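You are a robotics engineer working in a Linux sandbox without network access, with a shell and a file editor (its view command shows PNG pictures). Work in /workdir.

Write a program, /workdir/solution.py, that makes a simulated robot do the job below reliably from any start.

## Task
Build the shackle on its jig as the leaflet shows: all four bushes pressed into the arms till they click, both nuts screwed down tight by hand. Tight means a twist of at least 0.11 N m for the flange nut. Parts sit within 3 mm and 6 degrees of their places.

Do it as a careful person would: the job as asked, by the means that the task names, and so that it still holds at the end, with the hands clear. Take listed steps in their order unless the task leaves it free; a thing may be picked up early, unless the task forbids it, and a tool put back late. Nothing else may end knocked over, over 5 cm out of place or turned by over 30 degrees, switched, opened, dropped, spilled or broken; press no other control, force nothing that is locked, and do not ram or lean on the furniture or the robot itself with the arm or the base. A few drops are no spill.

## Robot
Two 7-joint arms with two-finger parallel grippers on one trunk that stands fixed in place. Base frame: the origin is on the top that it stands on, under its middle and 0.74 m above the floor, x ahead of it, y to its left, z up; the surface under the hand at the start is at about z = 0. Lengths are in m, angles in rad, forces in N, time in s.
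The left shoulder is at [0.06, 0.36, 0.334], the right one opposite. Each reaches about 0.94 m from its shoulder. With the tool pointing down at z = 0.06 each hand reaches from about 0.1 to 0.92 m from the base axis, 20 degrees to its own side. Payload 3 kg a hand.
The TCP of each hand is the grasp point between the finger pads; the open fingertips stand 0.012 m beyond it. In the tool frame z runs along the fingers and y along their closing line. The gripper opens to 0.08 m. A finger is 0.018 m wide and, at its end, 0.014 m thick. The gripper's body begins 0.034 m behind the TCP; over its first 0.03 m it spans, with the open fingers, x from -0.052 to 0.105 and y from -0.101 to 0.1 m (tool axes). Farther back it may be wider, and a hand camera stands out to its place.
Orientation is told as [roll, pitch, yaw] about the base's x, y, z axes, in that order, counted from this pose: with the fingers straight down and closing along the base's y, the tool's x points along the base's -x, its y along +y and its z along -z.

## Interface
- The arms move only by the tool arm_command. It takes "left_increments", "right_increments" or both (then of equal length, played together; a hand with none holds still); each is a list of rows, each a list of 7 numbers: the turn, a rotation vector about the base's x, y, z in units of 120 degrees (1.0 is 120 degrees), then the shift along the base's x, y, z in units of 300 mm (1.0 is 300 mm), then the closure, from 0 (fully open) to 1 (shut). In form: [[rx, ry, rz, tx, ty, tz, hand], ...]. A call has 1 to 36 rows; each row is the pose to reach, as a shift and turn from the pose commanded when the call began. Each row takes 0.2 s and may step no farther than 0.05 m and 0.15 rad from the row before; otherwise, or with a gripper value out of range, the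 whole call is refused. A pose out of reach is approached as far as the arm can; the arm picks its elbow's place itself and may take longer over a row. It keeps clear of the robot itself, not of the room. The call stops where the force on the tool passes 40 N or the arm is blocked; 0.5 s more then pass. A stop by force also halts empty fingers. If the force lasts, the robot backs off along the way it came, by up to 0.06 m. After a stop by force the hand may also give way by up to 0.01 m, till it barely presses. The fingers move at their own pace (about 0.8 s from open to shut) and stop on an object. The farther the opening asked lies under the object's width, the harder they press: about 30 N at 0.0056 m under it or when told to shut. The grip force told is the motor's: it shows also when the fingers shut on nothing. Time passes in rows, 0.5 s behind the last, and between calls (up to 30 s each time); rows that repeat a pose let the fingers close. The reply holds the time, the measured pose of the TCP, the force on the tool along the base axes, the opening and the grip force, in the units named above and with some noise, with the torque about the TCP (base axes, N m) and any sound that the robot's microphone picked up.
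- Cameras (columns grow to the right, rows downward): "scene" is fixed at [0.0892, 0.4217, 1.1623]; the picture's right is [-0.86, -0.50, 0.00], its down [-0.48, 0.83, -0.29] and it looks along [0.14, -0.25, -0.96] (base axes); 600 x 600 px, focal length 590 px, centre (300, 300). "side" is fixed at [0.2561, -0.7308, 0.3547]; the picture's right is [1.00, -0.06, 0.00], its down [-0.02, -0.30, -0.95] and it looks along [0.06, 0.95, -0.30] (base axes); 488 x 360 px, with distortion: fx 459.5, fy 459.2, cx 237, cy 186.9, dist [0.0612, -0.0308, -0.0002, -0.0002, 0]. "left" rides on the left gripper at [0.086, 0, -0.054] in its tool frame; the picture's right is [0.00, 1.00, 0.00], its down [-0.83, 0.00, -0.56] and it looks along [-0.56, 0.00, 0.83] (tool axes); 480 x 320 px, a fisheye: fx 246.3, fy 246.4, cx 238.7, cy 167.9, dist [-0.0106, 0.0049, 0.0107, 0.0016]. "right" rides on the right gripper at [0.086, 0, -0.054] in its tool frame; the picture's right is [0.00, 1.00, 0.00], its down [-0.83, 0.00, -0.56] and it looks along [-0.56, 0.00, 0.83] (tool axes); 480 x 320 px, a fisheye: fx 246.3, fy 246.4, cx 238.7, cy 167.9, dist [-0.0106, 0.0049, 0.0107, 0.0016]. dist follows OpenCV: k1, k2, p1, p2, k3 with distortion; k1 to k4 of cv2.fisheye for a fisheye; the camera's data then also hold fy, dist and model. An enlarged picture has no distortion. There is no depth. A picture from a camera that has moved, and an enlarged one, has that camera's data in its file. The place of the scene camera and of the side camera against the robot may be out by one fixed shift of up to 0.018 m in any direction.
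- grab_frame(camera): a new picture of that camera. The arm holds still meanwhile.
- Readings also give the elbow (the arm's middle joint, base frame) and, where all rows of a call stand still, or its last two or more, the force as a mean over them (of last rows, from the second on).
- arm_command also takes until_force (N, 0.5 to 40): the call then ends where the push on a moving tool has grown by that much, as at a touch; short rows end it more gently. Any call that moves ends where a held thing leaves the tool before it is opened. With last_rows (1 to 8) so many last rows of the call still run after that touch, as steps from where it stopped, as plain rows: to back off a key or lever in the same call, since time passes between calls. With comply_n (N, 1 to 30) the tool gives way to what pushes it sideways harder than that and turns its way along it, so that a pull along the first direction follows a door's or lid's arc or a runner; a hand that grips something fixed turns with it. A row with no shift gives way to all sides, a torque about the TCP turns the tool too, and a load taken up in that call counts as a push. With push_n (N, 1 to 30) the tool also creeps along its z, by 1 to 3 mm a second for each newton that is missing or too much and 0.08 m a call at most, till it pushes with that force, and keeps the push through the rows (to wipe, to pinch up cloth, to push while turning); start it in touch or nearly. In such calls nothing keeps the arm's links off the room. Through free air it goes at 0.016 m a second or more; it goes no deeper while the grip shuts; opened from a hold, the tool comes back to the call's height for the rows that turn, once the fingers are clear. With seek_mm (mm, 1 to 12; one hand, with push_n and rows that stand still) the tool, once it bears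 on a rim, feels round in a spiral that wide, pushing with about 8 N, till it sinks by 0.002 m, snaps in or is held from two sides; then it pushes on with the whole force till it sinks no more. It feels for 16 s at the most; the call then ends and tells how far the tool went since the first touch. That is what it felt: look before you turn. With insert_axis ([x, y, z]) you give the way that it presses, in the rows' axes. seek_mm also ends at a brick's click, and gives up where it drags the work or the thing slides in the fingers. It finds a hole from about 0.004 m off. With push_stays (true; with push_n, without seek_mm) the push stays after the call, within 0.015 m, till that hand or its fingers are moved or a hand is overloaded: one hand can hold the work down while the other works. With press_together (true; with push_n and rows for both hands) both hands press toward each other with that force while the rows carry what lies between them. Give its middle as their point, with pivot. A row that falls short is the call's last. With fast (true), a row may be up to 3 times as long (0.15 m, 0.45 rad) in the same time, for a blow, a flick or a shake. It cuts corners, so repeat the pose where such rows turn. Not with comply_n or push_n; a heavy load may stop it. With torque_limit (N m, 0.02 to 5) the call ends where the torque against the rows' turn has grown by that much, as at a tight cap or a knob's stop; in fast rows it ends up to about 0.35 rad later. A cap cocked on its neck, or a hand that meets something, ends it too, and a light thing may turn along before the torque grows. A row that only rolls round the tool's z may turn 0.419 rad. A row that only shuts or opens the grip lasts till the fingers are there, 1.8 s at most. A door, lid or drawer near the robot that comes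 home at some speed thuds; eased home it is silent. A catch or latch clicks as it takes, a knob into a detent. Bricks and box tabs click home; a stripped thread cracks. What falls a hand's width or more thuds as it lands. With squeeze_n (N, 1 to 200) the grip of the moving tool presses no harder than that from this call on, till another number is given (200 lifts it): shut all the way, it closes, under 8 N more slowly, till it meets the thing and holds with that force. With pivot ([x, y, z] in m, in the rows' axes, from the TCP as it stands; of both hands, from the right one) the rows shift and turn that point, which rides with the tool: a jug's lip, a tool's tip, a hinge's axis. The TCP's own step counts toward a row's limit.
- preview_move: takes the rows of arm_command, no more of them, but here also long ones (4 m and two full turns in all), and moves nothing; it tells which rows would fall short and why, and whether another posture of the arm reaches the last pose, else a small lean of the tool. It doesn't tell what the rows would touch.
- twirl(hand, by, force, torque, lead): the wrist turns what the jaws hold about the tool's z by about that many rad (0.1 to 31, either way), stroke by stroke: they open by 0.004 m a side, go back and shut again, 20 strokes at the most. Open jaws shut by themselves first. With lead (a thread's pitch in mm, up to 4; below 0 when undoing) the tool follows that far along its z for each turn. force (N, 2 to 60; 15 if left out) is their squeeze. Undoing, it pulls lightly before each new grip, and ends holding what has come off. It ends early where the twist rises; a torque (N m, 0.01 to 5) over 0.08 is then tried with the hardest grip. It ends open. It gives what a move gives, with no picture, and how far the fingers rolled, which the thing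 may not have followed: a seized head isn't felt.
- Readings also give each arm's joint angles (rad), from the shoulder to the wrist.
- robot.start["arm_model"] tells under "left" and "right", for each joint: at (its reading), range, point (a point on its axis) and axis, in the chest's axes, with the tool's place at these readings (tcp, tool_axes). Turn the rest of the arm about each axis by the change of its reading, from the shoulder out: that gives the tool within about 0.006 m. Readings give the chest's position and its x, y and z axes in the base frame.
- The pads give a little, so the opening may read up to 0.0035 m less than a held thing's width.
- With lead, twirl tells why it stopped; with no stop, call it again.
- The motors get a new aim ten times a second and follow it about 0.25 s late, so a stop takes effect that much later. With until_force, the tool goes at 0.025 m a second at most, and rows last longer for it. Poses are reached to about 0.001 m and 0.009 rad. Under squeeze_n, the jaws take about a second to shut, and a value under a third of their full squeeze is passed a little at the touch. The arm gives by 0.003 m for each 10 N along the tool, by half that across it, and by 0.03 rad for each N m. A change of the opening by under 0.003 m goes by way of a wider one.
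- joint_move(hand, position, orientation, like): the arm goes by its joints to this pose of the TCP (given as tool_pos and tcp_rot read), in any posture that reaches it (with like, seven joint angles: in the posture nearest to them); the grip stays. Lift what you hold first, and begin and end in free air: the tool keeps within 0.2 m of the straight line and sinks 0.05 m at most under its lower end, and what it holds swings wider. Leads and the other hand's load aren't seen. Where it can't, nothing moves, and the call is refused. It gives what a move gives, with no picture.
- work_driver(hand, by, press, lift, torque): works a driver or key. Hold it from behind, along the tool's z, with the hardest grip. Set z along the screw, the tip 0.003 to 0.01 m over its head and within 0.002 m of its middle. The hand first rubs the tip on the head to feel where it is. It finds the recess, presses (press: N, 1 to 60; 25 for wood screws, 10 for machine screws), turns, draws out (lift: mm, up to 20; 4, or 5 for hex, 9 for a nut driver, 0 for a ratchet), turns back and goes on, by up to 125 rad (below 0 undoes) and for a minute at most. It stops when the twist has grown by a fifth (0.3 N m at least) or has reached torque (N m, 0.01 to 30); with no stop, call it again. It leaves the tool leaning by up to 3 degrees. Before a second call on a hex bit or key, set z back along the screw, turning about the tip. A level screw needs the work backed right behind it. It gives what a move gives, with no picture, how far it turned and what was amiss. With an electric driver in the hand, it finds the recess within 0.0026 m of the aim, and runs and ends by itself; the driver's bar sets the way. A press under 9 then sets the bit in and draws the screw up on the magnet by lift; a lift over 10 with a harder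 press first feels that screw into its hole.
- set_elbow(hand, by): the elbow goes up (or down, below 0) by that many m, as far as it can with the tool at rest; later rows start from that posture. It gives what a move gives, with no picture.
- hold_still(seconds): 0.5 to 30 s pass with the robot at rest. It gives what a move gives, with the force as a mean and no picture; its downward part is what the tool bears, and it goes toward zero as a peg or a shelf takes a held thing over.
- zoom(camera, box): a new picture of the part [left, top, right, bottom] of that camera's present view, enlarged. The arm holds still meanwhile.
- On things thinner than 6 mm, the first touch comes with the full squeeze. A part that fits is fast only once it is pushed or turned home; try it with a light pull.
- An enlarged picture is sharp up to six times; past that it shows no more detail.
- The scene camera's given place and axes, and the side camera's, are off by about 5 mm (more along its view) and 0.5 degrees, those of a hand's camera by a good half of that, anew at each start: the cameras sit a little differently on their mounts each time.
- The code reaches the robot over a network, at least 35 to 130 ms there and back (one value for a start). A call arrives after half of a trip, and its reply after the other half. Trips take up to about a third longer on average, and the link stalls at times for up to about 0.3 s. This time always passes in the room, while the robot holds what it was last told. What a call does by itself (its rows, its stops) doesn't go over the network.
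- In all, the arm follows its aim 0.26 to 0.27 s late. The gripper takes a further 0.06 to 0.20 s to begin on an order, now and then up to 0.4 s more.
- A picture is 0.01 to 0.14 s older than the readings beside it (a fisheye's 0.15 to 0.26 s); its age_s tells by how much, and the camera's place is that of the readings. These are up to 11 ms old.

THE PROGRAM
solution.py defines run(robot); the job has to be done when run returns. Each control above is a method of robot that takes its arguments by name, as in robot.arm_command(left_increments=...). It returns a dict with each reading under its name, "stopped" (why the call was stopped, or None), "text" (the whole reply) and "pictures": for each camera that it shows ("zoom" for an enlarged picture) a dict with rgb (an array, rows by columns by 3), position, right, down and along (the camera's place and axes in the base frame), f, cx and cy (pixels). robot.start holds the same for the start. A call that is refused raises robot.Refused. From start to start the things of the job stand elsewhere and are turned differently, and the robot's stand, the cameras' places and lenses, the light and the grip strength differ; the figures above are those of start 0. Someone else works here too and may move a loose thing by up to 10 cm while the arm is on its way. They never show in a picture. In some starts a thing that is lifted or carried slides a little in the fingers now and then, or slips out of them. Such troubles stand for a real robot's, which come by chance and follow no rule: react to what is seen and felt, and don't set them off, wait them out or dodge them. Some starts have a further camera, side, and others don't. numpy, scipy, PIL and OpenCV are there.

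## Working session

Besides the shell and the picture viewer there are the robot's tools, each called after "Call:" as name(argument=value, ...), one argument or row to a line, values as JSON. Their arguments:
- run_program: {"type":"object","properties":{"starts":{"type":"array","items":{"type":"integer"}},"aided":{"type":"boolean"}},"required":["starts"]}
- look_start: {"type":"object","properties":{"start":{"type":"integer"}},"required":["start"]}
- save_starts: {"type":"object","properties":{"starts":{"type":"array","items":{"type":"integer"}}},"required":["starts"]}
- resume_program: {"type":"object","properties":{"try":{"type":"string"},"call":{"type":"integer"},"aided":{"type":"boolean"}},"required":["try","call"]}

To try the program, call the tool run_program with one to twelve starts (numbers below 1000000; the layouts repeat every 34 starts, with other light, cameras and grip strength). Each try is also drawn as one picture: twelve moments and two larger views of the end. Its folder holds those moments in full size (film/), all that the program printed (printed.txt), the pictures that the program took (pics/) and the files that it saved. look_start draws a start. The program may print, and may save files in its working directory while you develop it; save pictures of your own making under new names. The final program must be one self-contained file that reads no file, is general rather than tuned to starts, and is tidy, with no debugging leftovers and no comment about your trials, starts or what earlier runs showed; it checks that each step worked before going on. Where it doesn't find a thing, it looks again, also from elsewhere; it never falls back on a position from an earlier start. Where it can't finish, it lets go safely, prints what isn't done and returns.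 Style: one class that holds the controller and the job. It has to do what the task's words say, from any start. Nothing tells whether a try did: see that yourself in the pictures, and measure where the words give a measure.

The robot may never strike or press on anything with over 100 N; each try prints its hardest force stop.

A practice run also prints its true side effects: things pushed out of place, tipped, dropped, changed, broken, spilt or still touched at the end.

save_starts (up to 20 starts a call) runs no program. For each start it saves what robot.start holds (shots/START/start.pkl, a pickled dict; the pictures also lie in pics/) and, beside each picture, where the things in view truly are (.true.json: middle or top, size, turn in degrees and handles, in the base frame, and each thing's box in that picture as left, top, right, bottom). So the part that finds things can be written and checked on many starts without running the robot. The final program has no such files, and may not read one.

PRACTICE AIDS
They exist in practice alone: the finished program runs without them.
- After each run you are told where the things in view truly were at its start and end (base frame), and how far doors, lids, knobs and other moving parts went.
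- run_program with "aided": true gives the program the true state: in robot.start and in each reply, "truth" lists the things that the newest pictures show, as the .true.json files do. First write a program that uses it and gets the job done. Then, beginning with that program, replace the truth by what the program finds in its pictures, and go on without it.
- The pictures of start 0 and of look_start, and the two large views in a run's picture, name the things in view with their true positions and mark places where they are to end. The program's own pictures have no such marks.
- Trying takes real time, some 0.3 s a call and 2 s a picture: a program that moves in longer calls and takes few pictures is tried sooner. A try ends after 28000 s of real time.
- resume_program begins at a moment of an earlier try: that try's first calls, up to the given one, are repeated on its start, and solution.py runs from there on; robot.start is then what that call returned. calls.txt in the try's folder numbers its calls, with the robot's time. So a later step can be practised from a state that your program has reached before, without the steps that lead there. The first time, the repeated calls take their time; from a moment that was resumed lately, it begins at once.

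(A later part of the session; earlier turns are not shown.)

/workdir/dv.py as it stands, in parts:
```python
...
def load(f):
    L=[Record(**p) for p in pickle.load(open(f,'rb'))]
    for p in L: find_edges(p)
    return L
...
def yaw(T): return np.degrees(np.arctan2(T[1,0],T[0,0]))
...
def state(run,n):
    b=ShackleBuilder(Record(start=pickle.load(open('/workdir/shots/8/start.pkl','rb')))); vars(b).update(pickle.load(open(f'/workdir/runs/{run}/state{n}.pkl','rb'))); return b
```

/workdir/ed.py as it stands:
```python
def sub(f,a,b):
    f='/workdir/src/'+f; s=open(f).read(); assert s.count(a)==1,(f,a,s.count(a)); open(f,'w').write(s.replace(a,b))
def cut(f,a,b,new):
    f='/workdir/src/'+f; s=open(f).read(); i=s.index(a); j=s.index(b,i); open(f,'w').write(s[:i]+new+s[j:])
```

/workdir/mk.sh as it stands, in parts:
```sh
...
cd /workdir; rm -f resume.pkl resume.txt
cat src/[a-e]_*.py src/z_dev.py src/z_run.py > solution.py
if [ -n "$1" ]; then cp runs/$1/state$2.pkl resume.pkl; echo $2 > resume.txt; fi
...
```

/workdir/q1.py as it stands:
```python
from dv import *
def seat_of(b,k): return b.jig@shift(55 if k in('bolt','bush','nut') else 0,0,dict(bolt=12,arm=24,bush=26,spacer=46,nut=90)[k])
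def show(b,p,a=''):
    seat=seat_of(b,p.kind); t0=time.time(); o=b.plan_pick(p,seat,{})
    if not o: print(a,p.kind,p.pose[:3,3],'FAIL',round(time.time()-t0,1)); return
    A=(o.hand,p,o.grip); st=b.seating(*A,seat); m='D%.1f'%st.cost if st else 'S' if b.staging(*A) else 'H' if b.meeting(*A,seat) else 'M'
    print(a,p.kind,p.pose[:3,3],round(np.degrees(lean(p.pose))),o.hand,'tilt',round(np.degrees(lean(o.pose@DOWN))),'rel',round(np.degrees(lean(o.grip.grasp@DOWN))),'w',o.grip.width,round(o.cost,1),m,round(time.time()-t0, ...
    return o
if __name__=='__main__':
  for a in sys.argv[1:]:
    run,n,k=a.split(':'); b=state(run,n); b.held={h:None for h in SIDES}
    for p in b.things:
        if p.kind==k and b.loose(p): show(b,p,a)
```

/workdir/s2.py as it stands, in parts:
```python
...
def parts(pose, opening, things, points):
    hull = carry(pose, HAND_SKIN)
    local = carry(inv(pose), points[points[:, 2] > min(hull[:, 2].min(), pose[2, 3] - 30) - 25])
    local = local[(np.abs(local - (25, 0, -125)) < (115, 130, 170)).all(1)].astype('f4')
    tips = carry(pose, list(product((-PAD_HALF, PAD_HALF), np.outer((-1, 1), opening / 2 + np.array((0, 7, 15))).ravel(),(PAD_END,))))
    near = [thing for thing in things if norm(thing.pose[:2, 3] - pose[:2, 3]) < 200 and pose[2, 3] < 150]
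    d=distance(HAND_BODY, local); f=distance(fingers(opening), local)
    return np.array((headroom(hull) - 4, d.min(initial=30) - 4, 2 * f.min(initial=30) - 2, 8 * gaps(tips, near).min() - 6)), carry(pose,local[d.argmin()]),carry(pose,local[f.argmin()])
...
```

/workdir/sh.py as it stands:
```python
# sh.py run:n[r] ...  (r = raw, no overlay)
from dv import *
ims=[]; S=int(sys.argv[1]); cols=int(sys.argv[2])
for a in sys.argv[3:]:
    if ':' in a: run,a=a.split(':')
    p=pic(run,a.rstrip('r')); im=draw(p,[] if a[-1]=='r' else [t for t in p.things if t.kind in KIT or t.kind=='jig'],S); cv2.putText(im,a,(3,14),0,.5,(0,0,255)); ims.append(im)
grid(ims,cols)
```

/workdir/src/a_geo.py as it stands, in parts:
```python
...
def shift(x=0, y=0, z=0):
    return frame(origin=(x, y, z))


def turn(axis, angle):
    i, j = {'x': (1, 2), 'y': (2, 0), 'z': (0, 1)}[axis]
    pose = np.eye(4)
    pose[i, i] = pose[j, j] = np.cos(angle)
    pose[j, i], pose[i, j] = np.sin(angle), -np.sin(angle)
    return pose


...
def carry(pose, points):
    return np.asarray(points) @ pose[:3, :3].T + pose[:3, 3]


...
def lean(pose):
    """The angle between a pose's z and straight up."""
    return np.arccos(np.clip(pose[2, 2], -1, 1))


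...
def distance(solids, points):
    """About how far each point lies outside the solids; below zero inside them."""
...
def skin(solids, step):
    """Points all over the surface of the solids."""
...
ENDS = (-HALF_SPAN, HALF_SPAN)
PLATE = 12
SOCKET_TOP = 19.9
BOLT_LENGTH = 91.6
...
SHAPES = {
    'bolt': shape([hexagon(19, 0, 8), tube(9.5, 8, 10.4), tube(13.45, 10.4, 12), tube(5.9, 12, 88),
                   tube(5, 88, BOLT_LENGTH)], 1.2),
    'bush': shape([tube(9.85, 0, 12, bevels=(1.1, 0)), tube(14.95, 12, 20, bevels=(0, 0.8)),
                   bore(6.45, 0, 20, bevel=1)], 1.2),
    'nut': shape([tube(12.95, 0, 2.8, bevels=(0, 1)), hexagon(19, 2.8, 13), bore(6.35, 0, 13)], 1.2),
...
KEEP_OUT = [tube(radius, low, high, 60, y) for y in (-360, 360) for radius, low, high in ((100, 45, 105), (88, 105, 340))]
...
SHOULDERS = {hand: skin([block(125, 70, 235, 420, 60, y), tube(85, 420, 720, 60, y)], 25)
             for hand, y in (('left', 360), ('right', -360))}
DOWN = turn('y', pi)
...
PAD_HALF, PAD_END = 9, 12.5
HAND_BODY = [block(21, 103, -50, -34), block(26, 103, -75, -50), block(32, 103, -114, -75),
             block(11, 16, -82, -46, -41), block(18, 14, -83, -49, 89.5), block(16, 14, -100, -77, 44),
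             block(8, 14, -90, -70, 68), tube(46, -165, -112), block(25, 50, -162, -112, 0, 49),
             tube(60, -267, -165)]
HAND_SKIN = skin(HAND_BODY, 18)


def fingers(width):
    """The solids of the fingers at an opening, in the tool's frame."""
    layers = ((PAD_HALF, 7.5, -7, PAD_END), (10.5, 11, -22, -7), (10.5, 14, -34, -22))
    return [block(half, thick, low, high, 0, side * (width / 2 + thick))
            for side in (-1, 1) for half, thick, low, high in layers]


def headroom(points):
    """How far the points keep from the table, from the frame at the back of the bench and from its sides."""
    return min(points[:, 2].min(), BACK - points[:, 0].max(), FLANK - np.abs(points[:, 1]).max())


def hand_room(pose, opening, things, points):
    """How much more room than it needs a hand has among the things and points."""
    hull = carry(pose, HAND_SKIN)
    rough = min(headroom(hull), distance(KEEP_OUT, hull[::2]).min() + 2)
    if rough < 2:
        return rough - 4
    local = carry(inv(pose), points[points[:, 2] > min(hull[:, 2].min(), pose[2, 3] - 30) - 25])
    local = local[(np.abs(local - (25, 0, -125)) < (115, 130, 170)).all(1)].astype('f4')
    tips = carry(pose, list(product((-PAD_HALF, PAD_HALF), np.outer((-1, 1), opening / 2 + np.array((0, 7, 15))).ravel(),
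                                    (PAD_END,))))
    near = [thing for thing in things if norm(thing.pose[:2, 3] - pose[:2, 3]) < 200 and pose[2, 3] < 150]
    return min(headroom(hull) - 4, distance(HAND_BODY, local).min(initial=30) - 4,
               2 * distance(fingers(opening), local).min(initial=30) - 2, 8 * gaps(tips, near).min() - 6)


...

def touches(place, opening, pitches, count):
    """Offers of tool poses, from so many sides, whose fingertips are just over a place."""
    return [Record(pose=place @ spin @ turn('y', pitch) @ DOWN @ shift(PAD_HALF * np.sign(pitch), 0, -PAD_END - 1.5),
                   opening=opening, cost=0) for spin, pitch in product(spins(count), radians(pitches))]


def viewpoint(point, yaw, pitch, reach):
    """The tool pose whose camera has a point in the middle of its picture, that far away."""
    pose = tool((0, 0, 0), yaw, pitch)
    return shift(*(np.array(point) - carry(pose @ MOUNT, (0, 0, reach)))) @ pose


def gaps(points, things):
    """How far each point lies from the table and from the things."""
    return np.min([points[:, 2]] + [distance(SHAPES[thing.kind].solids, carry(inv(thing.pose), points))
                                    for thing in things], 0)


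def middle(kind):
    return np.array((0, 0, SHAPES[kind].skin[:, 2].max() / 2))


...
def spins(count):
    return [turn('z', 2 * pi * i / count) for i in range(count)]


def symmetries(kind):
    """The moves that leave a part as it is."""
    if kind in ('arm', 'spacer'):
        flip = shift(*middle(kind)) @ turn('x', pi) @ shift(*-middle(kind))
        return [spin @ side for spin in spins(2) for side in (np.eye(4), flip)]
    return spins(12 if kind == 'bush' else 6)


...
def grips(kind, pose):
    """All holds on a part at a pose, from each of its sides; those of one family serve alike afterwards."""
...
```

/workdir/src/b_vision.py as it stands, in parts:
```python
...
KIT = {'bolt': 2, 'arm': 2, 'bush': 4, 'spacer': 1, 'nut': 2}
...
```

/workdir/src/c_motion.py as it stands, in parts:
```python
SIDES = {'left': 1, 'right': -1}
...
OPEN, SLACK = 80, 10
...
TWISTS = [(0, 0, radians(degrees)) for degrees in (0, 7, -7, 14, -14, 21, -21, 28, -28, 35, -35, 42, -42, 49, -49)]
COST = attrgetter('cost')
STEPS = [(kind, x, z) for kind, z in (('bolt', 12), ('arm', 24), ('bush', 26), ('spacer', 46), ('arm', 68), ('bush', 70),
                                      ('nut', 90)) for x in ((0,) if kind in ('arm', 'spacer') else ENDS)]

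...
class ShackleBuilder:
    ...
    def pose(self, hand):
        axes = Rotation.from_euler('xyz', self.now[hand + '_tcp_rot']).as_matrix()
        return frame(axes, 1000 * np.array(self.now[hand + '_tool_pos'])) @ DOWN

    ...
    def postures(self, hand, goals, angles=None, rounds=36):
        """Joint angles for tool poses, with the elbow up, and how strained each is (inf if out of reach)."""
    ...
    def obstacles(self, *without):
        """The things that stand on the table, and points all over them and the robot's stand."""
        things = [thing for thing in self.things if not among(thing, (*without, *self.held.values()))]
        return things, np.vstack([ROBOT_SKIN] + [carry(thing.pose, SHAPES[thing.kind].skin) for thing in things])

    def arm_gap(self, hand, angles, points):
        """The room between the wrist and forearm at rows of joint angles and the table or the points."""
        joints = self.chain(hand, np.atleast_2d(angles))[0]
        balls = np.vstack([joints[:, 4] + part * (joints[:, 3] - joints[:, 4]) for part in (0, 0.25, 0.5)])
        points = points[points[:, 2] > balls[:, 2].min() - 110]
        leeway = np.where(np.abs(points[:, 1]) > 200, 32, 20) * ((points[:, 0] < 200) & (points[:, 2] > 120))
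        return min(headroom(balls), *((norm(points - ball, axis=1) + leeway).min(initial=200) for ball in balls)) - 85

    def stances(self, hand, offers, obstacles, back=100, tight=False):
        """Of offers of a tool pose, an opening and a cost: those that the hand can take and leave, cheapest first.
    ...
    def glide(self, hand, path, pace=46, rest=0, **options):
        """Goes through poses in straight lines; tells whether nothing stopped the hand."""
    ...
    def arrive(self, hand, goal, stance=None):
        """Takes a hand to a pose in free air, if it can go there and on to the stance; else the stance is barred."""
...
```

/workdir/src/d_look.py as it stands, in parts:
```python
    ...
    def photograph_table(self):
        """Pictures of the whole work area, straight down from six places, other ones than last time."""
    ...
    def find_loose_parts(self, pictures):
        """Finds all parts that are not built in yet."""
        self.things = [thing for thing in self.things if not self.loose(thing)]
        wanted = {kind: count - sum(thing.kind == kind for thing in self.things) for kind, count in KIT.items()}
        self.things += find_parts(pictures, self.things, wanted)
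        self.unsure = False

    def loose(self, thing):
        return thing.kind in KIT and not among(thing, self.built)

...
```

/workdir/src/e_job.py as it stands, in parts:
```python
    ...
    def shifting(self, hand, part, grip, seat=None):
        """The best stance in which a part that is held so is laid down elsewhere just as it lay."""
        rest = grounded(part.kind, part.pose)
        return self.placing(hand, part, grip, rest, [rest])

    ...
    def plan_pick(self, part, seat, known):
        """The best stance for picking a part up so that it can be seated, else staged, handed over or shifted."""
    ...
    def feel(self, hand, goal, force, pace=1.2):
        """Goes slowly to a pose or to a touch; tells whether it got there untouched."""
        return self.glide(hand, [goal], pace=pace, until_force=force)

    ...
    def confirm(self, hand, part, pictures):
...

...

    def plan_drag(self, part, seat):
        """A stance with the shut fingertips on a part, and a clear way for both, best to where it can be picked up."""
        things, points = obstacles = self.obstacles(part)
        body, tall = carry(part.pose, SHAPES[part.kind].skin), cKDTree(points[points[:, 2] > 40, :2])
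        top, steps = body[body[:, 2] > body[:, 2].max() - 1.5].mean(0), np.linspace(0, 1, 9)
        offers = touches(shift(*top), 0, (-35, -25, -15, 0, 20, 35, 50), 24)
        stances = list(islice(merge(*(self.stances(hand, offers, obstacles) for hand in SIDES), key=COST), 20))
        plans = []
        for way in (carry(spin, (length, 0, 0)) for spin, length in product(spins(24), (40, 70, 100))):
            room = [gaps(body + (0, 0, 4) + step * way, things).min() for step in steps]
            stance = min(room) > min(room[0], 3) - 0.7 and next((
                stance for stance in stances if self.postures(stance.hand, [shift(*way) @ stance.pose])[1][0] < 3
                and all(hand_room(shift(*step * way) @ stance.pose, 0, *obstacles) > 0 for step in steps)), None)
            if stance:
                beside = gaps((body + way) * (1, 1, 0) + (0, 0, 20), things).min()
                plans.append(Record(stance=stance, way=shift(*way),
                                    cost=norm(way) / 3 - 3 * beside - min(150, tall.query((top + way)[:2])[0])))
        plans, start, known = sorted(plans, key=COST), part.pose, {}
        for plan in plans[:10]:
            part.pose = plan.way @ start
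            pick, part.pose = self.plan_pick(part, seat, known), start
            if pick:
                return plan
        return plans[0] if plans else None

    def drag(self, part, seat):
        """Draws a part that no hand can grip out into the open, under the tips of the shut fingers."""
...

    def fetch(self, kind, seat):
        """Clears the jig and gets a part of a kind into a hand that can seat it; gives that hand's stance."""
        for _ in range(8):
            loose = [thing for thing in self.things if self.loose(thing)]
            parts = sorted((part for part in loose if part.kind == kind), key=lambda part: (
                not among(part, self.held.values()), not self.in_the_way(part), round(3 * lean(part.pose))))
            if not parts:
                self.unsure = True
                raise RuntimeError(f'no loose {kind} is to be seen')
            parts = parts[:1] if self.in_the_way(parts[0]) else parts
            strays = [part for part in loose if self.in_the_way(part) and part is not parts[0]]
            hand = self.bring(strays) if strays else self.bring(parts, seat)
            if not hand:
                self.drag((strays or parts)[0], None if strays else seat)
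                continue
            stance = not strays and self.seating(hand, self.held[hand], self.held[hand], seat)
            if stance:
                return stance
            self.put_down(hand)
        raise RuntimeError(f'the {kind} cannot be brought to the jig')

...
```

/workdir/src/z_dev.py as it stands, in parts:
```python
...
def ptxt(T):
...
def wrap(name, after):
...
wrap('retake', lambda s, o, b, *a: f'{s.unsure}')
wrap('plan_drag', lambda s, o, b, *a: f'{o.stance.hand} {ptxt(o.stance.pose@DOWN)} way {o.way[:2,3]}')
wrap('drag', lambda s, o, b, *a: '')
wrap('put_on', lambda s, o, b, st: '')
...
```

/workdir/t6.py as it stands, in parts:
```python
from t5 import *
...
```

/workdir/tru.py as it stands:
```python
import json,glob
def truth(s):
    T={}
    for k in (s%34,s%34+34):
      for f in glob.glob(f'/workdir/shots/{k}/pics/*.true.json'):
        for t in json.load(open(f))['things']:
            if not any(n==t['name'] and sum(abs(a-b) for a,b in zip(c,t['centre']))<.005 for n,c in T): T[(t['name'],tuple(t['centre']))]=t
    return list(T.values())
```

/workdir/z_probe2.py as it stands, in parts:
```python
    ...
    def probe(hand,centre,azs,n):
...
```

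```bash
cd /workdir && cat > s13.py <<'E'
from dv import *
D=pickle.load(open('runs/036_start8/probe.pkl','rb'))
from itertools import groupby
for k,g in groupby(sorted(D,key=lambda d:(d[0],d[1],d[2],d[4],d[3])),key=lambda d:(d[0],d[1],d[2],d[4])):
    row=[]
    for o,ro,p,s,z,r,why,P in g:
        if r is None: row.append(f'None({why[:20]})'); continue
        hull=carry(P,skin(HAND_BODY,5)); f=carry(P,skin(fingers(o),4))
        row.append(f'{r:5.1f} k{distance(KEEP_OUT,hull).min():4.0f} f{norm(f[:,:2]-(60,-360),axis=1).min():3.0f} z{hull[:,2].min():3.0f}')
    print(k,' | '.join(row))
E
python s13.py
```

```text
(0, 0, -28, 15) 160.0 k  29 f139 z 23 | 160.0 k  31 f141 z 23 | None(the arm would meet t) | None(the arm would meet t) | 140.0 k   9 f119 z 23
(0, 0, 45, 15) 132.5 k   4 f114 z 26 | 132.5 k   3 f117 z 26 | 132.5 k   6 f120 z 26 | 135.0 k   6 f119 z 26 | 135.0 k   7 f117 z 26
(0, 0, 55, 15) 122.5 k  13 f106 z 13 | 112.5 k   5 f 99 z 13 | 110.0 k   6 f100 z 13 | 112.5 k   5 f 99 z 13 | 127.5 k  18 f111 z 13
(0, 0, 65, 15) 122.5 k  29 f109 z  1 | 110.0 k  23 f100 z  1 | 100.0 k  18 f 92 z  1 | 112.5 k  25 f102 z  1 | 125.0 k  30 f111 z  1
(0, 0, 75, 15) 117.5 k  38 f107 z-11 | 107.5 k  36 f100 z-11 | 100.0 k  32 f 95 z-11 | 110.0 k  37 f102 z-11 | 122.5 k  43 f111 z-11
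(0, 0, 90, 30) 112.5 k  44 f106 z-21 | 100.0 k  43 f 97 z-21 |  95.0 k  42 f 95 z-21 | 105.0 k  48 f102 z-21 | 117.5 k  48 f111 z-21
(0, 0, 90, 60) 112.5 k  44 f106 z  9 | 100.0 k  43 f 97 z  9 |  95.0 k  42 f 95 z  9 | 105.0 k  48 f102 z  9 | 117.5 k  48 f111 z  9
(80, -24, -28, 15) None(joint 2, 7 at its en) | None(joint 2, 7 at its en) | 135.0 k   9 f119 z 27 | 132.5 k   4 f115 z 27 | 140.0 k   8 f106 z 27
(80, -24, 45, 15) 135.0 k   8 f105 z 17 | 132.5 k   4 f118 z 17 | 132.5 k   6 f120 z 17 | 135.0 k   6 f121 z 17 | 132.5 k   4 f118 z 17
(80, -24, 55, 15) 122.5 k  16 f 98 z 10 | 112.5 k   6 f101 z 10 | 112.5 k   8 f102 z 10 | 115.0 k   8 f103 z 10 | 115.0 k   5 f103 z 10
(80, -24, 65, 15) 117.5 k  29 f 96 z  3 | 110.0 k  26 f101 z  3 | 107.5 k  26 f100 z  3 | 107.5 k  23 f 98 z  3 | 107.5 k  18 f 97 z  3
(80, -24, 75, 15) 115.0 k  37 f 97 z -5 | 107.5 k  39 f102 z -5 | 105.0 k  37 f100 z -5 | 107.5 k  37 f101 z -5 | 107.5 k  30 f100 z -5
(80, -24, 90, 30) 107.5 k  40 f 96 z-11 | 102.5 k  46 f100 z-11 | 100.0 k  47 f100 z-11 | 102.5 k  46 f101 z-11 | 105.0 k  37 f101 z-11
(80, -24, 90, 60) 107.5 k  40 f 96 z 19 | 102.5 k  46 f100 z 19 | 100.0 k  47 f100 z 19 | 102.5 k  46 f101 z 19 | 105.0 k  37 f101 z 19
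(80, 0, -28, 15) 160.0 k  29 f125 z 23 | 160.0 k  31 f139 z 23 | None(the arm would meet t) | None(the arm would meet t) | 140.0 k   9 f106 z 23
(80, 0, 45, 15) 132.5 k   4 f103 z 26 | 132.5 k   3 f115 z 26 | 132.5 k   6 f126 z 26 | 135.0 k   6 f118 z 26 | 135.0 k   7 f105 z 26
(80, 0, 55, 15) 122.5 k  13 f 96 z 13 | 112.5 k   5 f 99 z 13 | 110.0 k   6 f107 z 13 | 112.5 k   5 f 99 z 13 | 127.5 k  18 f100 z 13
(80, 0, 65, 15) 122.5 k  29 f 99 z  1 | 110.0 k  23 f 99 z  1 | 100.0 k  18 f101 z  1 | 112.5 k  25 f102 z  1 | 125.0 k  30 f101 z  1
(80, 0, 75, 15) 117.5 k  38 f 97 z-11 | 107.5 k  36 f100 z-11 | 100.0 k  32 f103 z-11 | 110.0 k  37 f102 z-11 | 122.5 k  43 f102 z-11
(80, 0, 90, 30) 112.5 k  44 f 97 z-21 | 100.0 k  43 f 98 z-21 |  95.0 k  42 f103 z-21 | 105.0 k  48 f102 z-21 | 117.5 k  48 f102 z-21
(80, 0, 90, 60) 112.5 k  44 f 97 z  9 | 100.0 k  43 f 98 z  9 |  95.0 k  42 f103 z  9 | 105.0 k  48 f102 z  9 | 117.5 k  48 f102 z  9
(80, 12, -28, 15) 160.0 k  16 f123 z 31 | 160.0 k  28 f142 z 31 | None(the arm would meet t) | None(the arm would meet t) | None(the arm would meet t)
(80, 12, 45, 15) 117.5 k   7 f105 z 29 | 125.0 k   6 f112 z 29 | 132.5 k   7 f120 z 29 | 137.5 k   6 f123 z 29 | 160.0 k  19 f126 z 29
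(80, 12, 55, 15) 107.5 k  13 f 97 z 21 | 107.5 k   8 f 96 z 21 | 110.0 k   6 f100 z 21 | 115.0 k   7 f103 z 21 | 127.5 k   9 f103 z 21
(80, 12, 65, 15) 107.5 k  23 f 99 z  9 | 107.5 k  28 f 99 z  9 | 107.5 k  27 f100 z  9 | 110.0 k  25 f100 z  9 | 122.5 k  27 f102 z  9
(80, 12, 75, 15) 107.5 k  30 f101 z -3 | 105.0 k  39 f 99 z -3 | 105.0 k  37 f100 z -3 | 107.5 k  37 f101 z -3 | 120.0 k  38 f103 z -3
(80, 12, 90, 30) 102.5 k  35 f100 z-10 | 102.5 k  46 f101 z-10 | 100.0 k  47 f100 z-10 | 105.0 k  48 f102 z-10 | 112.5 k  44 f103 z-10
(80, 12, 90, 60) 102.5 k  35 f100 z 20 | 102.5 k  46 f101 z 20 | 100.0 k  47 f100 z 20 | 105.0 k  48 f102 z 20 | 112.5 k  44 f103 z 20
```

```bash
cd /workdir
grep -v -E 'peck|rim|down ' runs/035_start53/log.txt | cut -c1-190 | tail -75; cat p1.py
```

```text
#427 TROUBLE the bush is not where it was
#475 t729 c8.5 find_loose_parts ji0:0.34 le63:0.53 bo0:0.44 sp0:0.54 ar0:0.37 bo0:0.46 bo0:0.47 sp0:0.29 ar0:0.35 bu0:0.49 bu0:0.47 nu0:0.71 nu0:0.69 bu180:0.61 bu89:0.44
#475 plan_pick failed
#475 t729 c13.5 plan_pick left w20 tilt20 rel160 cost2.79
#483 t772 c0.2 inspect bush [ 188.89 -285.3    20.  ] lean180.0 yaw180.0 d[-0.25 -0.74  0.  ] clear0.62
#483 t772 c9.8 plan_pick left w20 tilt20 rel160 cost1.95
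#487 t785 c0.2 inspect bush [ 189.08 -285.23   20.  ] lean180.0 yaw180.0 d[ 0.18  0.07 -0.  ] clear0.55
#487 t785 c10.3 plan_pick left w20 tilt20 rel160 cost1.94
#493 t802 c0.0 take bush True 18.2
#503 t825 c0.3 check_grip [-0.38  0.02  0.16] [-0.1  0.4  0. ] clear0.50
#506 t830 c0.0 take bush True 28.8
#509 t834 c1.3 hand_over 
checkpoint 509
#515 t848 c0.3 check_grip [-0.09 -0.05  0.65] [-0.1  0.  -0. ] clear0.48
#521 t856 c0.0 put_on 
press touch [ 0.51 -0.01 -1.5 ] [ 0.  -0.4 -0.1]
#531 t882 c0.8 press ['heard: snap']
checkpoint 531
#531 plan_pick failed
#531 plan_pick failed
#531 plan_pick failed
#531 t882 c2.0 plan_pick left w20 tilt41 rel130 cost6.79
#531 t882 c18.5 plan_drag left [188.74 335.64  45.04] lean50.0 yaw-15.0 way [ -0. -70.]
#537 t909 c0.2 inspect bush [198.38 343.34  14.92] lean89.9 yaw-146.6 d[0.06 0.05 0.57] clear0.53
#542 t927 c19.0 drag 
#542 plan_pick failed
#542 t927 c2.7 plan_pick right w20 tilt20 rel90 cost6.91
#542 t927 c24.2 plan_drag left [179.09 271.2   45.51] lean50.0 yaw-15.0 way [ 10.35 -38.64]
#546 t955 c0.2 inspect bush [190.31 274.75  14.89] lean89.7 yaw-151.8 d[ 1.39 -4.19 -0.  ] clear0.02
#546 t955 c24.7 drag 
#546 TROUBLE the bush is not where it was
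#594 t997 c3.1 find_loose_parts ji0:0.34 le63:0.53 bo0:0.44 sp0:0.54 ar0:0.37 bo0:0.46 bo0:0.47 sp0:0.29 ar0:0.35 bu0:0.49 bu0:0.47 bu0:0.48 nu0:0.70 nu0:0.68 bu180:0.64
#594 plan_pick failed
#594 plan_drag failed
#594 t997 c2.4 drag 
#594 TROUBLE no hand can get at the bush
#643 t1053 c3.6 find_loose_parts ji0:0.34 le63:0.53 bo0:0.44 sp0:0.54 ar0:0.37 bo0:0.46 bo0:0.47 sp0:0.29 ar0:0.35 bu0:0.49 bu0:0.47 bu0:0.48 nu0:0.68 nu0:0.63 bu180:0.59
#643 plan_pick failed
#643 plan_drag failed
#643 t1053 c1.9 drag 
#643 TROUBLE no hand can get at the bush
#693 t1110 c3.4 find_loose_parts ji0:0.34 le63:0.53 bo0:0.44 sp0:0.54 ar0:0.37 bo0:0.46 bo0:0.47 sp0:0.29 ar0:0.35 bu0:0.49 bu0:0.47 bu0:0.48 nu0:0.69 nu0:0.68 bu180:0.62
#693 plan_pick failed
#693 plan_drag failed
#693 t1110 c2.0 drag 
#693 TROUBLE no hand can get at the bush
#741 t1166 c4.2 find_loose_parts ji0:0.34 le63:0.53 bo0:0.44 sp0:0.54 ar0:0.37 bo0:0.46 bo0:0.47 sp0:0.29 ar0:0.35 bu0:0.49 bu0:0.47 bu0:0.48 nu0:0.69 nu0:0.68 bu180:0.62
#741 plan_pick failed
#741 plan_drag failed
#741 t1166 c2.4 drag 
#741 TROUBLE no hand can get at the bush
#785 t1217 c3.4 find_loose_parts ji0:0.34 le63:0.53 bo0:0.44 sp0:0.54 ar0:0.37 bo0:0.46 bo0:0.47 sp0:0.29 ar0:0.35 bu0:0.49 bu0:0.47 bu0:0.48 nu0:0.65 nu0:0.63 bu180:0.57
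#785 plan_pick failed
#785 plan_drag failed
#785 t1217 c1.8 drag 
#785 TROUBLE no hand can get at the bush
#833 t1271 c3.7 find_loose_parts ji0:0.34 le63:0.53 bo0:0.44 sp0:0.54 ar0:0.37 bo0:0.46 bo0:0.47 sp0:0.29 ar0:0.35 bu0:0.49 bu0:0.47 bu0:0.48 nu0:0.70 nu0:0.67 bu180:0.61
#833 plan_pick failed
#833 plan_drag failed
#833 t1271 c1.8 drag 
#833 TROUBLE no hand can get at the bush
#885 t1332 c4.2 find_loose_parts ji0:0.34 le63:0.53 bo0:0.44 sp0:0.54 ar0:0.37 bo0:0.46 bo0:0.47 sp0:0.29 ar0:0.35 bu0:0.49 bu0:0.47 bu0:0.48 nu0:0.68 nu0:0.67 bu180:0.63
#885 plan_pick failed
#885 plan_drag failed
#885 t1332 c1.7 drag 
#885 TROUBLE no hand can get at the bush
#934 t1386 c3.7 find_loose_parts ji0:0.34 le63:0.53 bo0:0.44 sp0:0.54 ar0:0.37 bo0:0.46 bo0:0.47 sp0:0.29 ar0:0.35 bu0:0.49 bu0:0.47 bu0:0.48 nu0:0.70 nu0:0.63 bu180:0.59
#934 plan_pick failed
#934 plan_drag failed
#934 t1386 c3.4 drag 
#934 TROUBLE no hand can get at the bush
#983 t1443 c4.1 find_loose_parts ji0:0.34 le63:0.53 bo0:0.44 sp0:0.54 ar0:0.37 bo0:0.46 bo0:0.47 sp0:0.29 ar0:0.35 bu0:0.49 bu0:0.47 bu0:0.48 nu0:0.70 nu0:0.69 bu180:0.62
#983 plan_pick failed
#983 plan_drag failed
#983 t1443 c1.7 drag 
# offline planning test with survey results
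from t6 import *
def seats(J): return {'bolt':J@shift(55.6,0,12),'arm':J@shift(0,0,22.6),'bush':J@shift(55.6,0,24.2),'spacer':J@shift(0,0,43.8),'nut':J@shift(55.6,0,87)}
for s in map(int,sys.argv[1:]):
    f=f'runs/011_start{s}/things.pkl'; b=ShackleBuilder(r)
    if not os.path.exists(f):
        L,J=setup(s); b.find_fixtures(L); b.things[0].pose=J; b.find_loose_parts(L); pickle.dump(b.things,open(f,'wb'))
    b.things=pickle.load(open(f,'rb')); J=b.jig=b.things[0].pose; out=[]
    for k in ('bolt','arm','bush','spacer','nut'):
        for p in sorted([t for t in b.things if t.kind==k],key=lambda t:lean(t.pose)):
            t0=time.time(); seat=seats(J)[k]
            try:
                o=b.plan_pick(p,seat,{}); a=(o.hand,p,o.grip); st=b.seating(*a,seat)
                m='D%.1f'%st.cost if st else 'S' if b.staging(*a) else 'H'
                out.append(f'{k[:2]}{np.degrees(lean(p.pose)):.0f}:{o.hand[0]}{np.degrees(lean(o.pose@DOWN)):.0f}/{o.cost:.1f}{m}({time.time()-t0:.0f})')
            except RuntimeError as e: out.append(f'{k}{np.degrees(lean(p.pose)):.0f}@{p.pose[:2,3].round()}:FAIL')
            b.things=[t for t in b.things if t is not p]
        if k=='bolt':
            for t in b.things[4:]:
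                if norm(t.pose[:2,3]-J[:2,3])<100: t.pose=shift(150,0,0)@t.pose
            b.things+=[Record(kind='bolt',pose=J@shift(x,0,12)) for x in ENDS]
    print(s,*out,flush=True)
```

```bash
cd /workdir && ls runs/035_start53 | grep -E 'pic5[3-5]'; python sh.py 400 2 035_start53:537 546; cat > s14.py <<'E'
from q1 import *
from s2 import parts
b=state('035_start53',531); b.barred=[]
p=[t for t in b.things if t.kind=='bush' and b.loose(t)][0]; ob=b.obstacles(p)
print(p.pose, [(t.kind,t.pose[:2,3].round(),round(yaw(t.pose))) for t in b.things])
W=[(g,p.pose@g.grasp) for g in grips('bush',p.pose)]; W=[w for w in W if w[1][2,2]<-.45]
R=[parts(P,g.width+SLACK,*ob) for g,P in W]
for i in np.argsort([-r[0].min() for r in R])[:12]: print(R[i][0],R[i][1].round(),R[i][2].round(),'tilt',round(np.degrees(lean(W[i][1]@DOWN))),W[i][1][:3,2],W[i][0].width,W[i][0].family)
E
python s14.py
```

```text
pic53.pkl
pic537.pkl
pic546.pkl
pic551.pkl
pic552.pkl
pic553.pkl
pic554.pkl
pic559.pkl
[[ -0.02   0.41  -0.91 198.28]
 [ -0.01  -0.91  -0.41 343.39]
 [ -1.     0.     0.02  14.18]
 [  0.     0.     0.     1.  ]] [('jig', array([300., 100.]), 90), ('leaflet', array([539., 142.]), -95), ('bolt board', array([321., 336.]), 11), ('spacer board', array([ 339., -187.]), 14), ('arm', array([302., 100.]), 90), ('bolt', array([300., 155.]), -90), ('bolt', array([300.,  45.]), -90), ('spacer', array([300., 100.]), 90), ('arm', array([300., 101.]), 90), ('bush', array([300.,  45.]), -150), ('bush', array([300., 155.]), 30), ('nut', array([191., 111.]), 43), ('nut', array([194., 166.]), 4), ('bush', array([300.,  45.]), 60), ('bush', array([198., 343.]), -155)]
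[ 6.59 -1.08 15.44 26.89] [148. 360. 129.] [205. 327.  12.] tilt 52 [-0.66 -0.42 -0.62] 30 (296, 0)
[19.43 -1.13 -1.55 11.16] [154. 325. 105.] [208. 313.  12.] tilt 33 [-0.53 -0.08 -0.84] 30 (276, 0)
[ 8.43 -1.98  7.57 67.44] [259. 352.  12.] [210. 305.  12.] tilt 51 [-0.71 -0.32 -0.63] 30 (293, 0)
[ 9.37 -1.98  7.57 74.97] [259. 352.  12.] [210. 305.  12.] tilt 51 [-0.71 -0.32 -0.63] 30 (296, 0)
[ 7.17 -1.98  7.57 57.39] [259. 352.  12.] [210. 305.  12.] tilt 51 [-0.71 -0.32 -0.63] 30 (290, 0)
[18.16 -2.1  -1.55  1.05] [263. 258.  20.] [208. 313.  12.] tilt 33 [-0.53 -0.08 -0.84] 30 (273, 0)
[ 5.66 -2.4  15.44 19.47] [148. 360. 129.] [205. 327.  12.] tilt 52 [-0.66 -0.42 -0.62] 30 (293, 0)
[22.15 -2.43  9.71 73.65] [145. 336. 128.] [210. 305.  12.] tilt 41 [-0.6  -0.27 -0.75] 30 (287, 0)
[18.86 -2.43  2.19 44.27] [145. 336. 128.] [208. 313.  12.] tilt 41 [-0.6  -0.27 -0.75] 30 (285, 0)
[21.02 -2.91  9.71 67.79] [141. 325. 128.] [210. 305.  12.] tilt 41 [-0.6  -0.27 -0.75] 30 (284, 0)
[17.73 -2.91  2.19 41.48] [141. 325. 128.] [208. 313.  12.] tilt 41 [-0.6  -0.27 -0.75] 30 (282, 0)
[24.54 -3.13  1.37 21.05] [154. 395.  75.] [208. 313.  12.] tilt 23 [-0.4   0.   -0.92] 30 (69, 0)
```

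View /workdir/v/a.png

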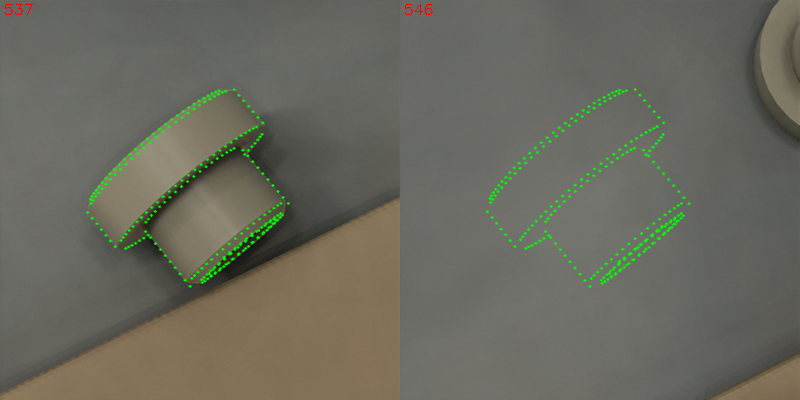

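```bash
cd /workdir && cat >> s14.py <<'E'
show(b,p)
ob2=(ob[0],np.vstack([ob[1],SHOULDERS['right']]))
for i in np.argsort([-r[0].min() for r in R])[:3]:
    g,P=W[i]; o=g.width+SLACK
    for h in SIDES:
        A,S=b.postures(h,[P,P@shift(z=-100)]); print(h,S,round(b.arm_gap(h,A[0],ob[1])),[round(float(hand_room(q,o,*ob)),1) for q in [P]+[P@shift(z=-k) for k in (20,50,100)]+[shift(z=12)@P]])
    print(b.shifting('left',p,g) is not None)
E
python s14.py | tail -10
```

```text
 bush [198.28 343.39  14.18] FAIL 1.4
left [0.79 0.06] 70 [-3.1, 5.4, 19.0, 26.0, -3.1]
right [inf inf] 103 [-3.1, 5.4, 19.0, 26.0, -3.1]
True
left [ inf 2.56] 45 [-2.7, 3.1, 10.4, 23.8, -2.7]
right [0.16 0.14] 76 [-2.7, 3.1, 10.4, 23.8, -2.7]
True
left [0.73 0.04] 71 [-2.0, 6.7, 19.0, 26.0, 3.6]
right [inf inf] 55 [-2.0, 6.7, 19.0, 26.0, 3.6]
True
```

```bash
cd /workdir && cp -r src src_035 && python - <<'E'
from ed import *
sub('a_geo.py','''HAND_SKIN = skin(HAND_BODY, 18)
''','''HAND_SKIN = skin(HAND_BODY, 18)
OPEN_TIPS = np.array(list(product((-PAD_HALF, PAD_HALF), (-54, -40, 40, 54), (PAD_END,))))
''')
sub('a_geo.py','''    rough = min(headroom(hull), distance(KEEP_OUT, hull[::2]).min() + 2)
''','''    rough = min(headroom(hull), distance(KEEP_OUT, hull[::2]).min() + 2,
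                distance(KEEP_OUT, carry(pose, OPEN_TIPS) * (1, 1, 0.1) + (0, 0, 70)).min() + 5)
''')
cut('a_geo.py','def touches(','def viewpoint','''def touches(place, opening, pitches, count, roll=0, short=0):
    """Offers of tool poses, from so many sides, whose lowest fingertip edge is just over a place, or short of it."""
    return [Record(pose=(place @ spin @ shift(short * np.sign(pitch)) @ turn('x', roll) @ turn('y', pitch) @ DOWN
                         @ shift(PAD_HALF * np.sign(pitch), (opening / 2 + 14) * np.sign(roll), -PAD_END - 1.5)),
                   opening=opening, cost=abs(roll) * 3 + short / 3)
            for spin, pitch in product(spins(count), radians(pitches))]


''')
cut('e_job.py','    def plan_drag(','    def fetch(','''    def prods(self, point, obstacles, shorts, count):
        """So many of the best stances with a fingertip at a point, or that far short of it."""
        offers = [offer for short in shorts for opening, roll, pitches in PRODS
                  for offer in touches(shift(*point), opening, pitches, 24, roll, short)]
        return list(islice(merge(*(self.stances(hand, offers, obstacles, 60) for hand in SIDES), key=COST), count))

    def plan_slide(self, part, seat):
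        """A stance with a fingertip on a part or behind it, and a clear way for both, best to where it can be gripped."""
        things, points = obstacles = self.obstacles(part)
        body, tall = carry(part.pose, SHAPES[part.kind].skin), cKDTree(points[points[:, 2] > 40, :2])
        top, centre = body[body[:, 2] > body[:, 2].max() - 1.5].mean(0), carry(part.pose, middle(part.kind))
        rolls, steps = part.kind not in LINKS and abs(part.pose[2, 2]) < 0.6, np.linspace(0, 1, 9)
        from_above, plans = self.prods(top, obstacles, (0, 7), 24), []
        for heading in (spin[:3, 0] for spin in spins(24)):
            run_up = 20 - ((body - centre) @ heading).min()
            from_behind = self.prods(centre - run_up * heading, self.obstacles(), (0,), 4)
            for length, pushed in product((40, 70, 100), (False, True)):
                way, stroke = length * heading, (length + 5 * pushed) * heading
                room = [gaps(body + (0, 0, 4) + step * way, things).min() for step in steps]
                stance = min(room) > min(room[0], 3) - 0.7 and next((
                    stance for stance in (from_behind if pushed else from_above)
                    if all(hand_room(shift(*step * stroke) @ stance.pose, stance.opening, *obstacles) > 0 for step in steps)
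                    and self.postures(stance.hand, [shift(*stroke) @ stance.pose])[1][0] < 3), None)
                if stance:
                    beside = gaps((body + way) * (1, 1, 0) + (0, 0, 20), things).min()
                    cost = length / 3 + 100 * (pushed != rolls) - 3 * beside - min(150, tall.query((top + way)[:2])[0])
                    plans.append(Record(stance=stance, pushed=pushed, way=shift(*way), stroke=shift(*stroke), cost=cost))
        plans, start, known = sorted(plans, key=COST), part.pose, {}
        for plan in plans[:12]:
            part.pose = plan.way @ start
            pick, part.pose = self.plan_pick(part, seat, known), start
            if pick:
                return plan
        return plans[0] if plans else None

    def slide(self, part, seat):
        """Draws or pushes a part that no hand can grip out into the open with a fingertip."""
        for _ in range(5):
            plan = self.plan_slide(part, seat)
            if not plan:
                break
            hand, over = plan.stance.hand, shift(z=10) @ plan.stance.pose
            self.opening[hand] = plan.stance.opening
            if self.arrive(hand, over @ shift(z=-50), plan.stance):
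                self.confirm(hand, part, [])
                self.glide(hand, [over], pace=15)
                if plan.pushed and self.feel(hand, plan.stance.pose, 3, 3):
                    self.feel(hand, plan.stroke @ plan.stance.pose, 8, 2)
                elif not plan.pushed and not self.feel(hand, shift(z=-19) @ over, 2):
                    self.glide(hand, [plan.stroke @ self.aim[hand]], pace=1.5, push_n=3.5)
                over = shift(z=10) @ self.pose(hand)
                self.glide(hand, [over, over @ shift(z=-50)], pace=12)
                self.find_loose_parts(self.photograph_table())
                return
        self.unsure, self.barred = True, []
        raise RuntimeError(f'no hand can get at the {part.kind}')

''')
sub('e_job.py','self.drag((strays','self.slide((strays')
sub('c_motion.py',"COST = attrgetter('cost')\n","PRODS = ((0, 0, (-27, -15, 0, 20, 35, 48, 55, 60)), (OPEN, -0.21, (55, 60)), (OPEN, 0.21, (55, 60)))\nCOST = attrgetter('cost')\n")
sub('a_geo.py',"PLATE = 12\n","LINKS = ('arm', 'spacer')\nPLATE = 12\n")
sub('a_geo.py',"if kind in ('arm', 'spacer'):","if kind in LINKS:")
sub('c_motion.py',"if kind in ('arm', 'spacer') else","if kind in LINKS else")
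sub('z_dev.py',"wrap('plan_drag', lambda s, o, b, *a: f'{o.stance.hand} {ptxt(o.stance.pose@DOWN)} way {o.way[:2,3]}')\nwrap('drag'","wrap('plan_slide', lambda s, o, b, *a: f'{o.stance.hand} {ptxt(o.stance.pose@DOWN)} open{o.stance.opening} pushed{o.pushed} way {o.way[:2,3]}')\nwrap('slide'")
E
cat > s5.py <<'E'
from q1 import *
def case(run,n,k,x,pose=None):
    b=state(run,n); b.held={h:None for h in SIDES}; b.barred=[]
    p=min((t for t in b.things if t.kind==k and b.loose(t)),key=lambda t:abs(t.pose[0,3]-x))
    if pose is not None: p.pose=pose
    show(b,p,run); t0=time.time()
    o=b.plan_slide(p,seat_of(b,k))
    if not o: print('  no slide',round(time.time()-t0)); return
    st,way=o.stance,o.way; print('  slide',st.hand,'pushed',o.pushed,'open',st.opening,round(np.degrees(lean(st.pose@DOWN))),st.pose[:3,2],round(st.cost,1),way[:2,3],round(time.time()-t0))
    p.pose=way@p.pose; show(b,p,'   then')
if __name__=='__main__':
  case('035_start49',558,'nut',160,shift(160,334,0)); case('035_start53',531,'bush',198); case('035_start53',531,'bush',198,shift(167,322,0))
  for a in (('030_start7',307,'spacer',461),('030_start27',598,'bush',173),('030_start30',127,'bolt',258)): case(*a)
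E
python s5.py
```

```text
035_start49 nut [160. 334.   0.] FAIL 3.1
  no slide 18
035_start53 bush [198.28 343.39  14.18] FAIL 1.8
  slide left pushed True open 0 48 [-0.74  0.   -0.67] 1.9 [ -0. -70.] 39
   then bush [198.28 273.39  14.18] 89 left tilt 41 rel 130 w 20 6.8 H 4.4 s
035_start53 bush [167. 322.   0.] FAIL 2.9
  slide left pushed False open 80 56 [-0.76  0.33 -0.56] 2.9 [  -0. -100.] 35
   then bush [167. 222.   0.] 0 right tilt 10 rel 10 w 30 1.8 D1.6 3.1 s
030_start7 spacer [461.36 -73.9   -0.81] FAIL 1.3
  slide right pushed False open 0 0 [-0.  0. -1.] 0.0 [ 0. 40.] 43
   then spacer [461.36 -33.9   -0.81] 1 right tilt 1 rel 0 w 8.1 2.1 D1.1 1.2 s
030_start27 bush [ 173.37 -372.78    0.  ] 0 left tilt 30 rel 30 w 30 7.3 D1.9 2.7 s
  slide right pushed False open 0 55 [-0.79  0.21 -0.57] 2.2 [  -0. -100.] 29
   then bush [ 173.37 -472.78    0.  ] 0 right tilt 50 rel 50 w 30 2.2 D1.6 2.1 s
030_start30 bolt [258.5  380.43  16.31] 96 left tilt 21 rel 90 w 12 8.2 H 2.9 s
  slide left pushed True open 0 48 [-0.53 -0.53 -0.67] 1.2 [67.61 18.12] 41
   then bolt [326.12 398.55  16.31] 96 left tilt 46 rel 50 w 12 3.7 D1.2 2.2 s
```

```bash
cd /workdir && cat > s15.py <<'E'
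from q1 import *
from s2 import parts
b=state('035_start49',558); b.held={h:None for h in SIDES}; b.barred=[]
print([(t.kind,t.pose[:2,3].round(),round(yaw(t.pose))) for t in b.things if t.kind not in KIT or b.loose(t)])
p=min((t for t in b.things if t.kind=='nut' and b.loose(t)),key=lambda t:abs(t.pose[0,3]-160)); p.pose=shift(160,334,0); ob=b.obstacles(p)
O=[]
for short in (0,4,7,9):
  for o,r,ps in ((0,0,(55,58,60,62)),(80,.21,(55,58,60,62,65)),(80,-.21,(55,58,60,62,65)),(80,.3,(55,60,65)),(80,.12,(55,60,65))):
    for pt in ps:
      for x in touches(shift(160,334,13),o,(pt,),36,r,short): x.info=(short,o,r,pt); O.append(x)
R=[hand_room(o.pose,o.opening,*ob) for o in O]
for i in np.argsort([-x for x in R])[:16]:
    o=O[i]; c=parts(o.pose,o.opening,*ob)
    print(o.info,np.round(o.pose[:3,2],2),round(float(R[i]),1),c[0],c[1].round(),[round(float(hand_room(q,o.opening,*ob)),1) for q in [o.pose@shift(z=-k) for k in (12,30,60)]+[shift(z=12)@o.pose]])
E
python s15.py
```

```text
[('jig', array([300., 200.]), 90), ('leaflet', array([491., 122.]), -91), ('bolt board', array([328., 459.]), 0), ('spacer board', array([257., -75.]), 6), ('nut', array([168., 243.]), 19)]
(9, 80, 0.3, 55) [-0.78  0.31 -0.55] 2.8 [ 11.43   2.77  19.42 102.21] [145. 336. 152.] [-3.0, -16.1, -23.2, 2.4]
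(7, 80, 0.3, 60) [-0.88 -0.   -0.48] 2.1 [  7.52   2.15   3.3  101.37] [252. 385.  20.] [2.1, 4.2, 7.6, 3.3]
(7, 80, 0.21, 58) [-0.85 -0.04 -0.52] 2.1 [ 12.35   2.15   7.13 102.55] [148. 360. 152.] [2.2, 4.5, 16.3, 2.3]
(4, 80, 0.21, 58) [-0.85  0.11 -0.52] 1.9 [ 12.35   1.87  15.16 102.55] [242. 373.  12.] [-0.1, -5.3, -6.3, 1.8]
(9, 80, 0.3, 55) [-0.82  0.17 -0.55] 1.6 [ 11.43   1.58  16.49 102.21] [292. 268.  46.] [-4.3, -11.4, -14.5, 0.6]
(7, 80, 0.3, 55) [-0.82  0.17 -0.55] 1.4 [ 11.43   1.45  15.56 102.21] [147. 348. 152.] [-2.9, -11.4, -14.5, 0.6]
(7, 80, 0.12, 55) [-0.75  0.34 -0.57] 1.4 [12.75  1.37 22.84 99.75] [246. 344.  12.] [1.3, -9.4, -18.5, 5.9]
(7, 80, 0.21, 55) [-0.79  0.26 -0.56] 1.4 [ 16.1    1.36  20.26 103.06] [250. 389.  20.] [-3.2, -14.7, -21.7, 1.3]
(7, 80, 0.3, 55) [-0.78  0.31 -0.55] 1.2 [ 11.43   1.24  17.13 102.21] [145. 336. 152.] [-1.4, -15.0, -23.5, 1.3]
(9, 80, 0.3, 60) [-0.88 -0.   -0.48] 1.1 [  7.52   1.15   6.76 101.37] [252. 385.  20.] [1.1, 4.8, 7.6, 5.3]
(9, 80, 0.21, 58) [-0.85 -0.04 -0.52] 1.1 [ 12.35   1.11   7.13 102.55] [252. 385.  20.] [1.1, 5.1, 16.3, 4.0]
(9, 80, 0.12, 55) [-0.75  0.34 -0.57] 1.1 [12.75  1.1  25.13 98.86] [256. 359.  12.] [-0.4, -10.5, -20.2, 6.9]
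(9, 80, 0.21, 55) [-0.82  0.12 -0.56] 1.0 [ 16.1    0.98  19.67 103.06] [147. 348. 152.] [-2.4, -6.1, -6.3, 0.8]
(7, 80, 0.3, 60) [-0.83  0.3  -0.48] 0.6 [  7.52   0.61  18.12 101.37] [281. 253.  38.] [-4.4, -18.4, -23.5, 3.4]
(9, 80, 0.21, 55) [-0.79  0.26 -0.56] 0.6 [ 16.1    0.59  22.55 103.06] [252. 385.  20.] [-4.9, -15.9, -22.6, 0.8]
(7, 80, 0.21, 58) [-0.85  0.11 -0.52] 0.3 [ 12.35   0.28  18.34 102.55] [242. 373.  12.] [-1.1, -6.1, -6.3, 2.4]
```

```bash
cd /workdir && python - <<'E'
from ed import *
cut('e_job.py','    def prods(','    def plan_slide(','''    def prods(self, point, obstacles, shorts, count):
        """So many of the best stances with a fingertip at a point, or that far short of it."""
        offers = [offer for short, (opening, roll, pitches) in product(shorts, PRODS)
                  for offer in touches(shift(*point), opening, pitches, 24 * len(shorts), roll, short)]
        return list(islice(merge(*(self.stances(hand, offers, obstacles, 60, True) for hand in SIDES), key=COST), count))

''')
sub('e_job.py','product((40, 70, 100), (False, True))','product((25, 45, 70, 100), (False, True))')
sub('e_job.py','stance.opening, *obstacles) > 0 for step','stance.opening, *obstacles) > -1.5 for step')
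sub('e_job.py','(0, 7), 24), []','(0, 7), 30), []')
sub('c_motion.py','(-27, -15, 0, 20, 35, 48, 55, 60)), (OPEN, -0.21, (55, 60)), (OPEN, 0.21, (55, 60)))','(-27, -15, 0, 20, 35, 48, 55, 59)), (OPEN, -0.21, (55, 58)), (OPEN, 0.21, (55, 58)))')
E
python s5.py
```

```text
035_start49 nut [160. 334.   0.] FAIL 2.4
  slide left pushed False open 80 59 [-0.86 -0.   -0.52] 5.1 [22.5  38.97] 33
   then nut [182.5  372.97   0.  ] FAIL 2.2
035_start53 bush [198.28 343.39  14.18] FAIL 1.8
  slide left pushed True open 0 48 [-0.74  0.   -0.67] 1.9 [ -0. -70.] 47
   then bush [198.28 273.39  14.18] 89 left tilt 41 rel 130 w 20 6.8 H 4.0 s
035_start53 bush [167. 322.   0.] FAIL 2.6
  slide left pushed False open 80 59 [-0.83  0.22 -0.52] 2.3 [  -0. -100.] 42
   then bush [167. 222.   0.] 0 right tilt 10 rel 10 w 30 1.8 D1.6 3.3 s
030_start7 spacer [461.36 -73.9   -0.81] FAIL 1.5
  slide right pushed False open 0 0 [-0.  0. -1.] 0.0 [ 6.47 24.15] 47
   then spacer [467.83 -49.75  -0.81] 1 right tilt 10 rel 10 w 8.1 4.8 S 2.2 s
030_start27 bush [ 173.37 -372.78    0.  ] 0 left tilt 30 rel 30 w 30 7.3 D1.9 2.7 s
  slide right pushed False open 80 59 [-0.85 -0.11 -0.52] 2.2 [  -0. -100.] 30
   then bush [ 173.37 -472.78    0.  ] 0 right tilt 50 rel 50 w 30 2.2 D1.6 1.7 s
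030_start30 bolt [258.5  380.43  16.31] 96 left tilt 21 rel 90 w 12 8.2 H 3.7 s
  slide left pushed True open 0 48 [-0.53 -0.53 -0.67] 1.2 [67.61 18.12] 36
   then bolt [326.12 398.55  16.31] 96 left tilt 46 rel 50 w 12 3.7 D1.2 3.5 s
```

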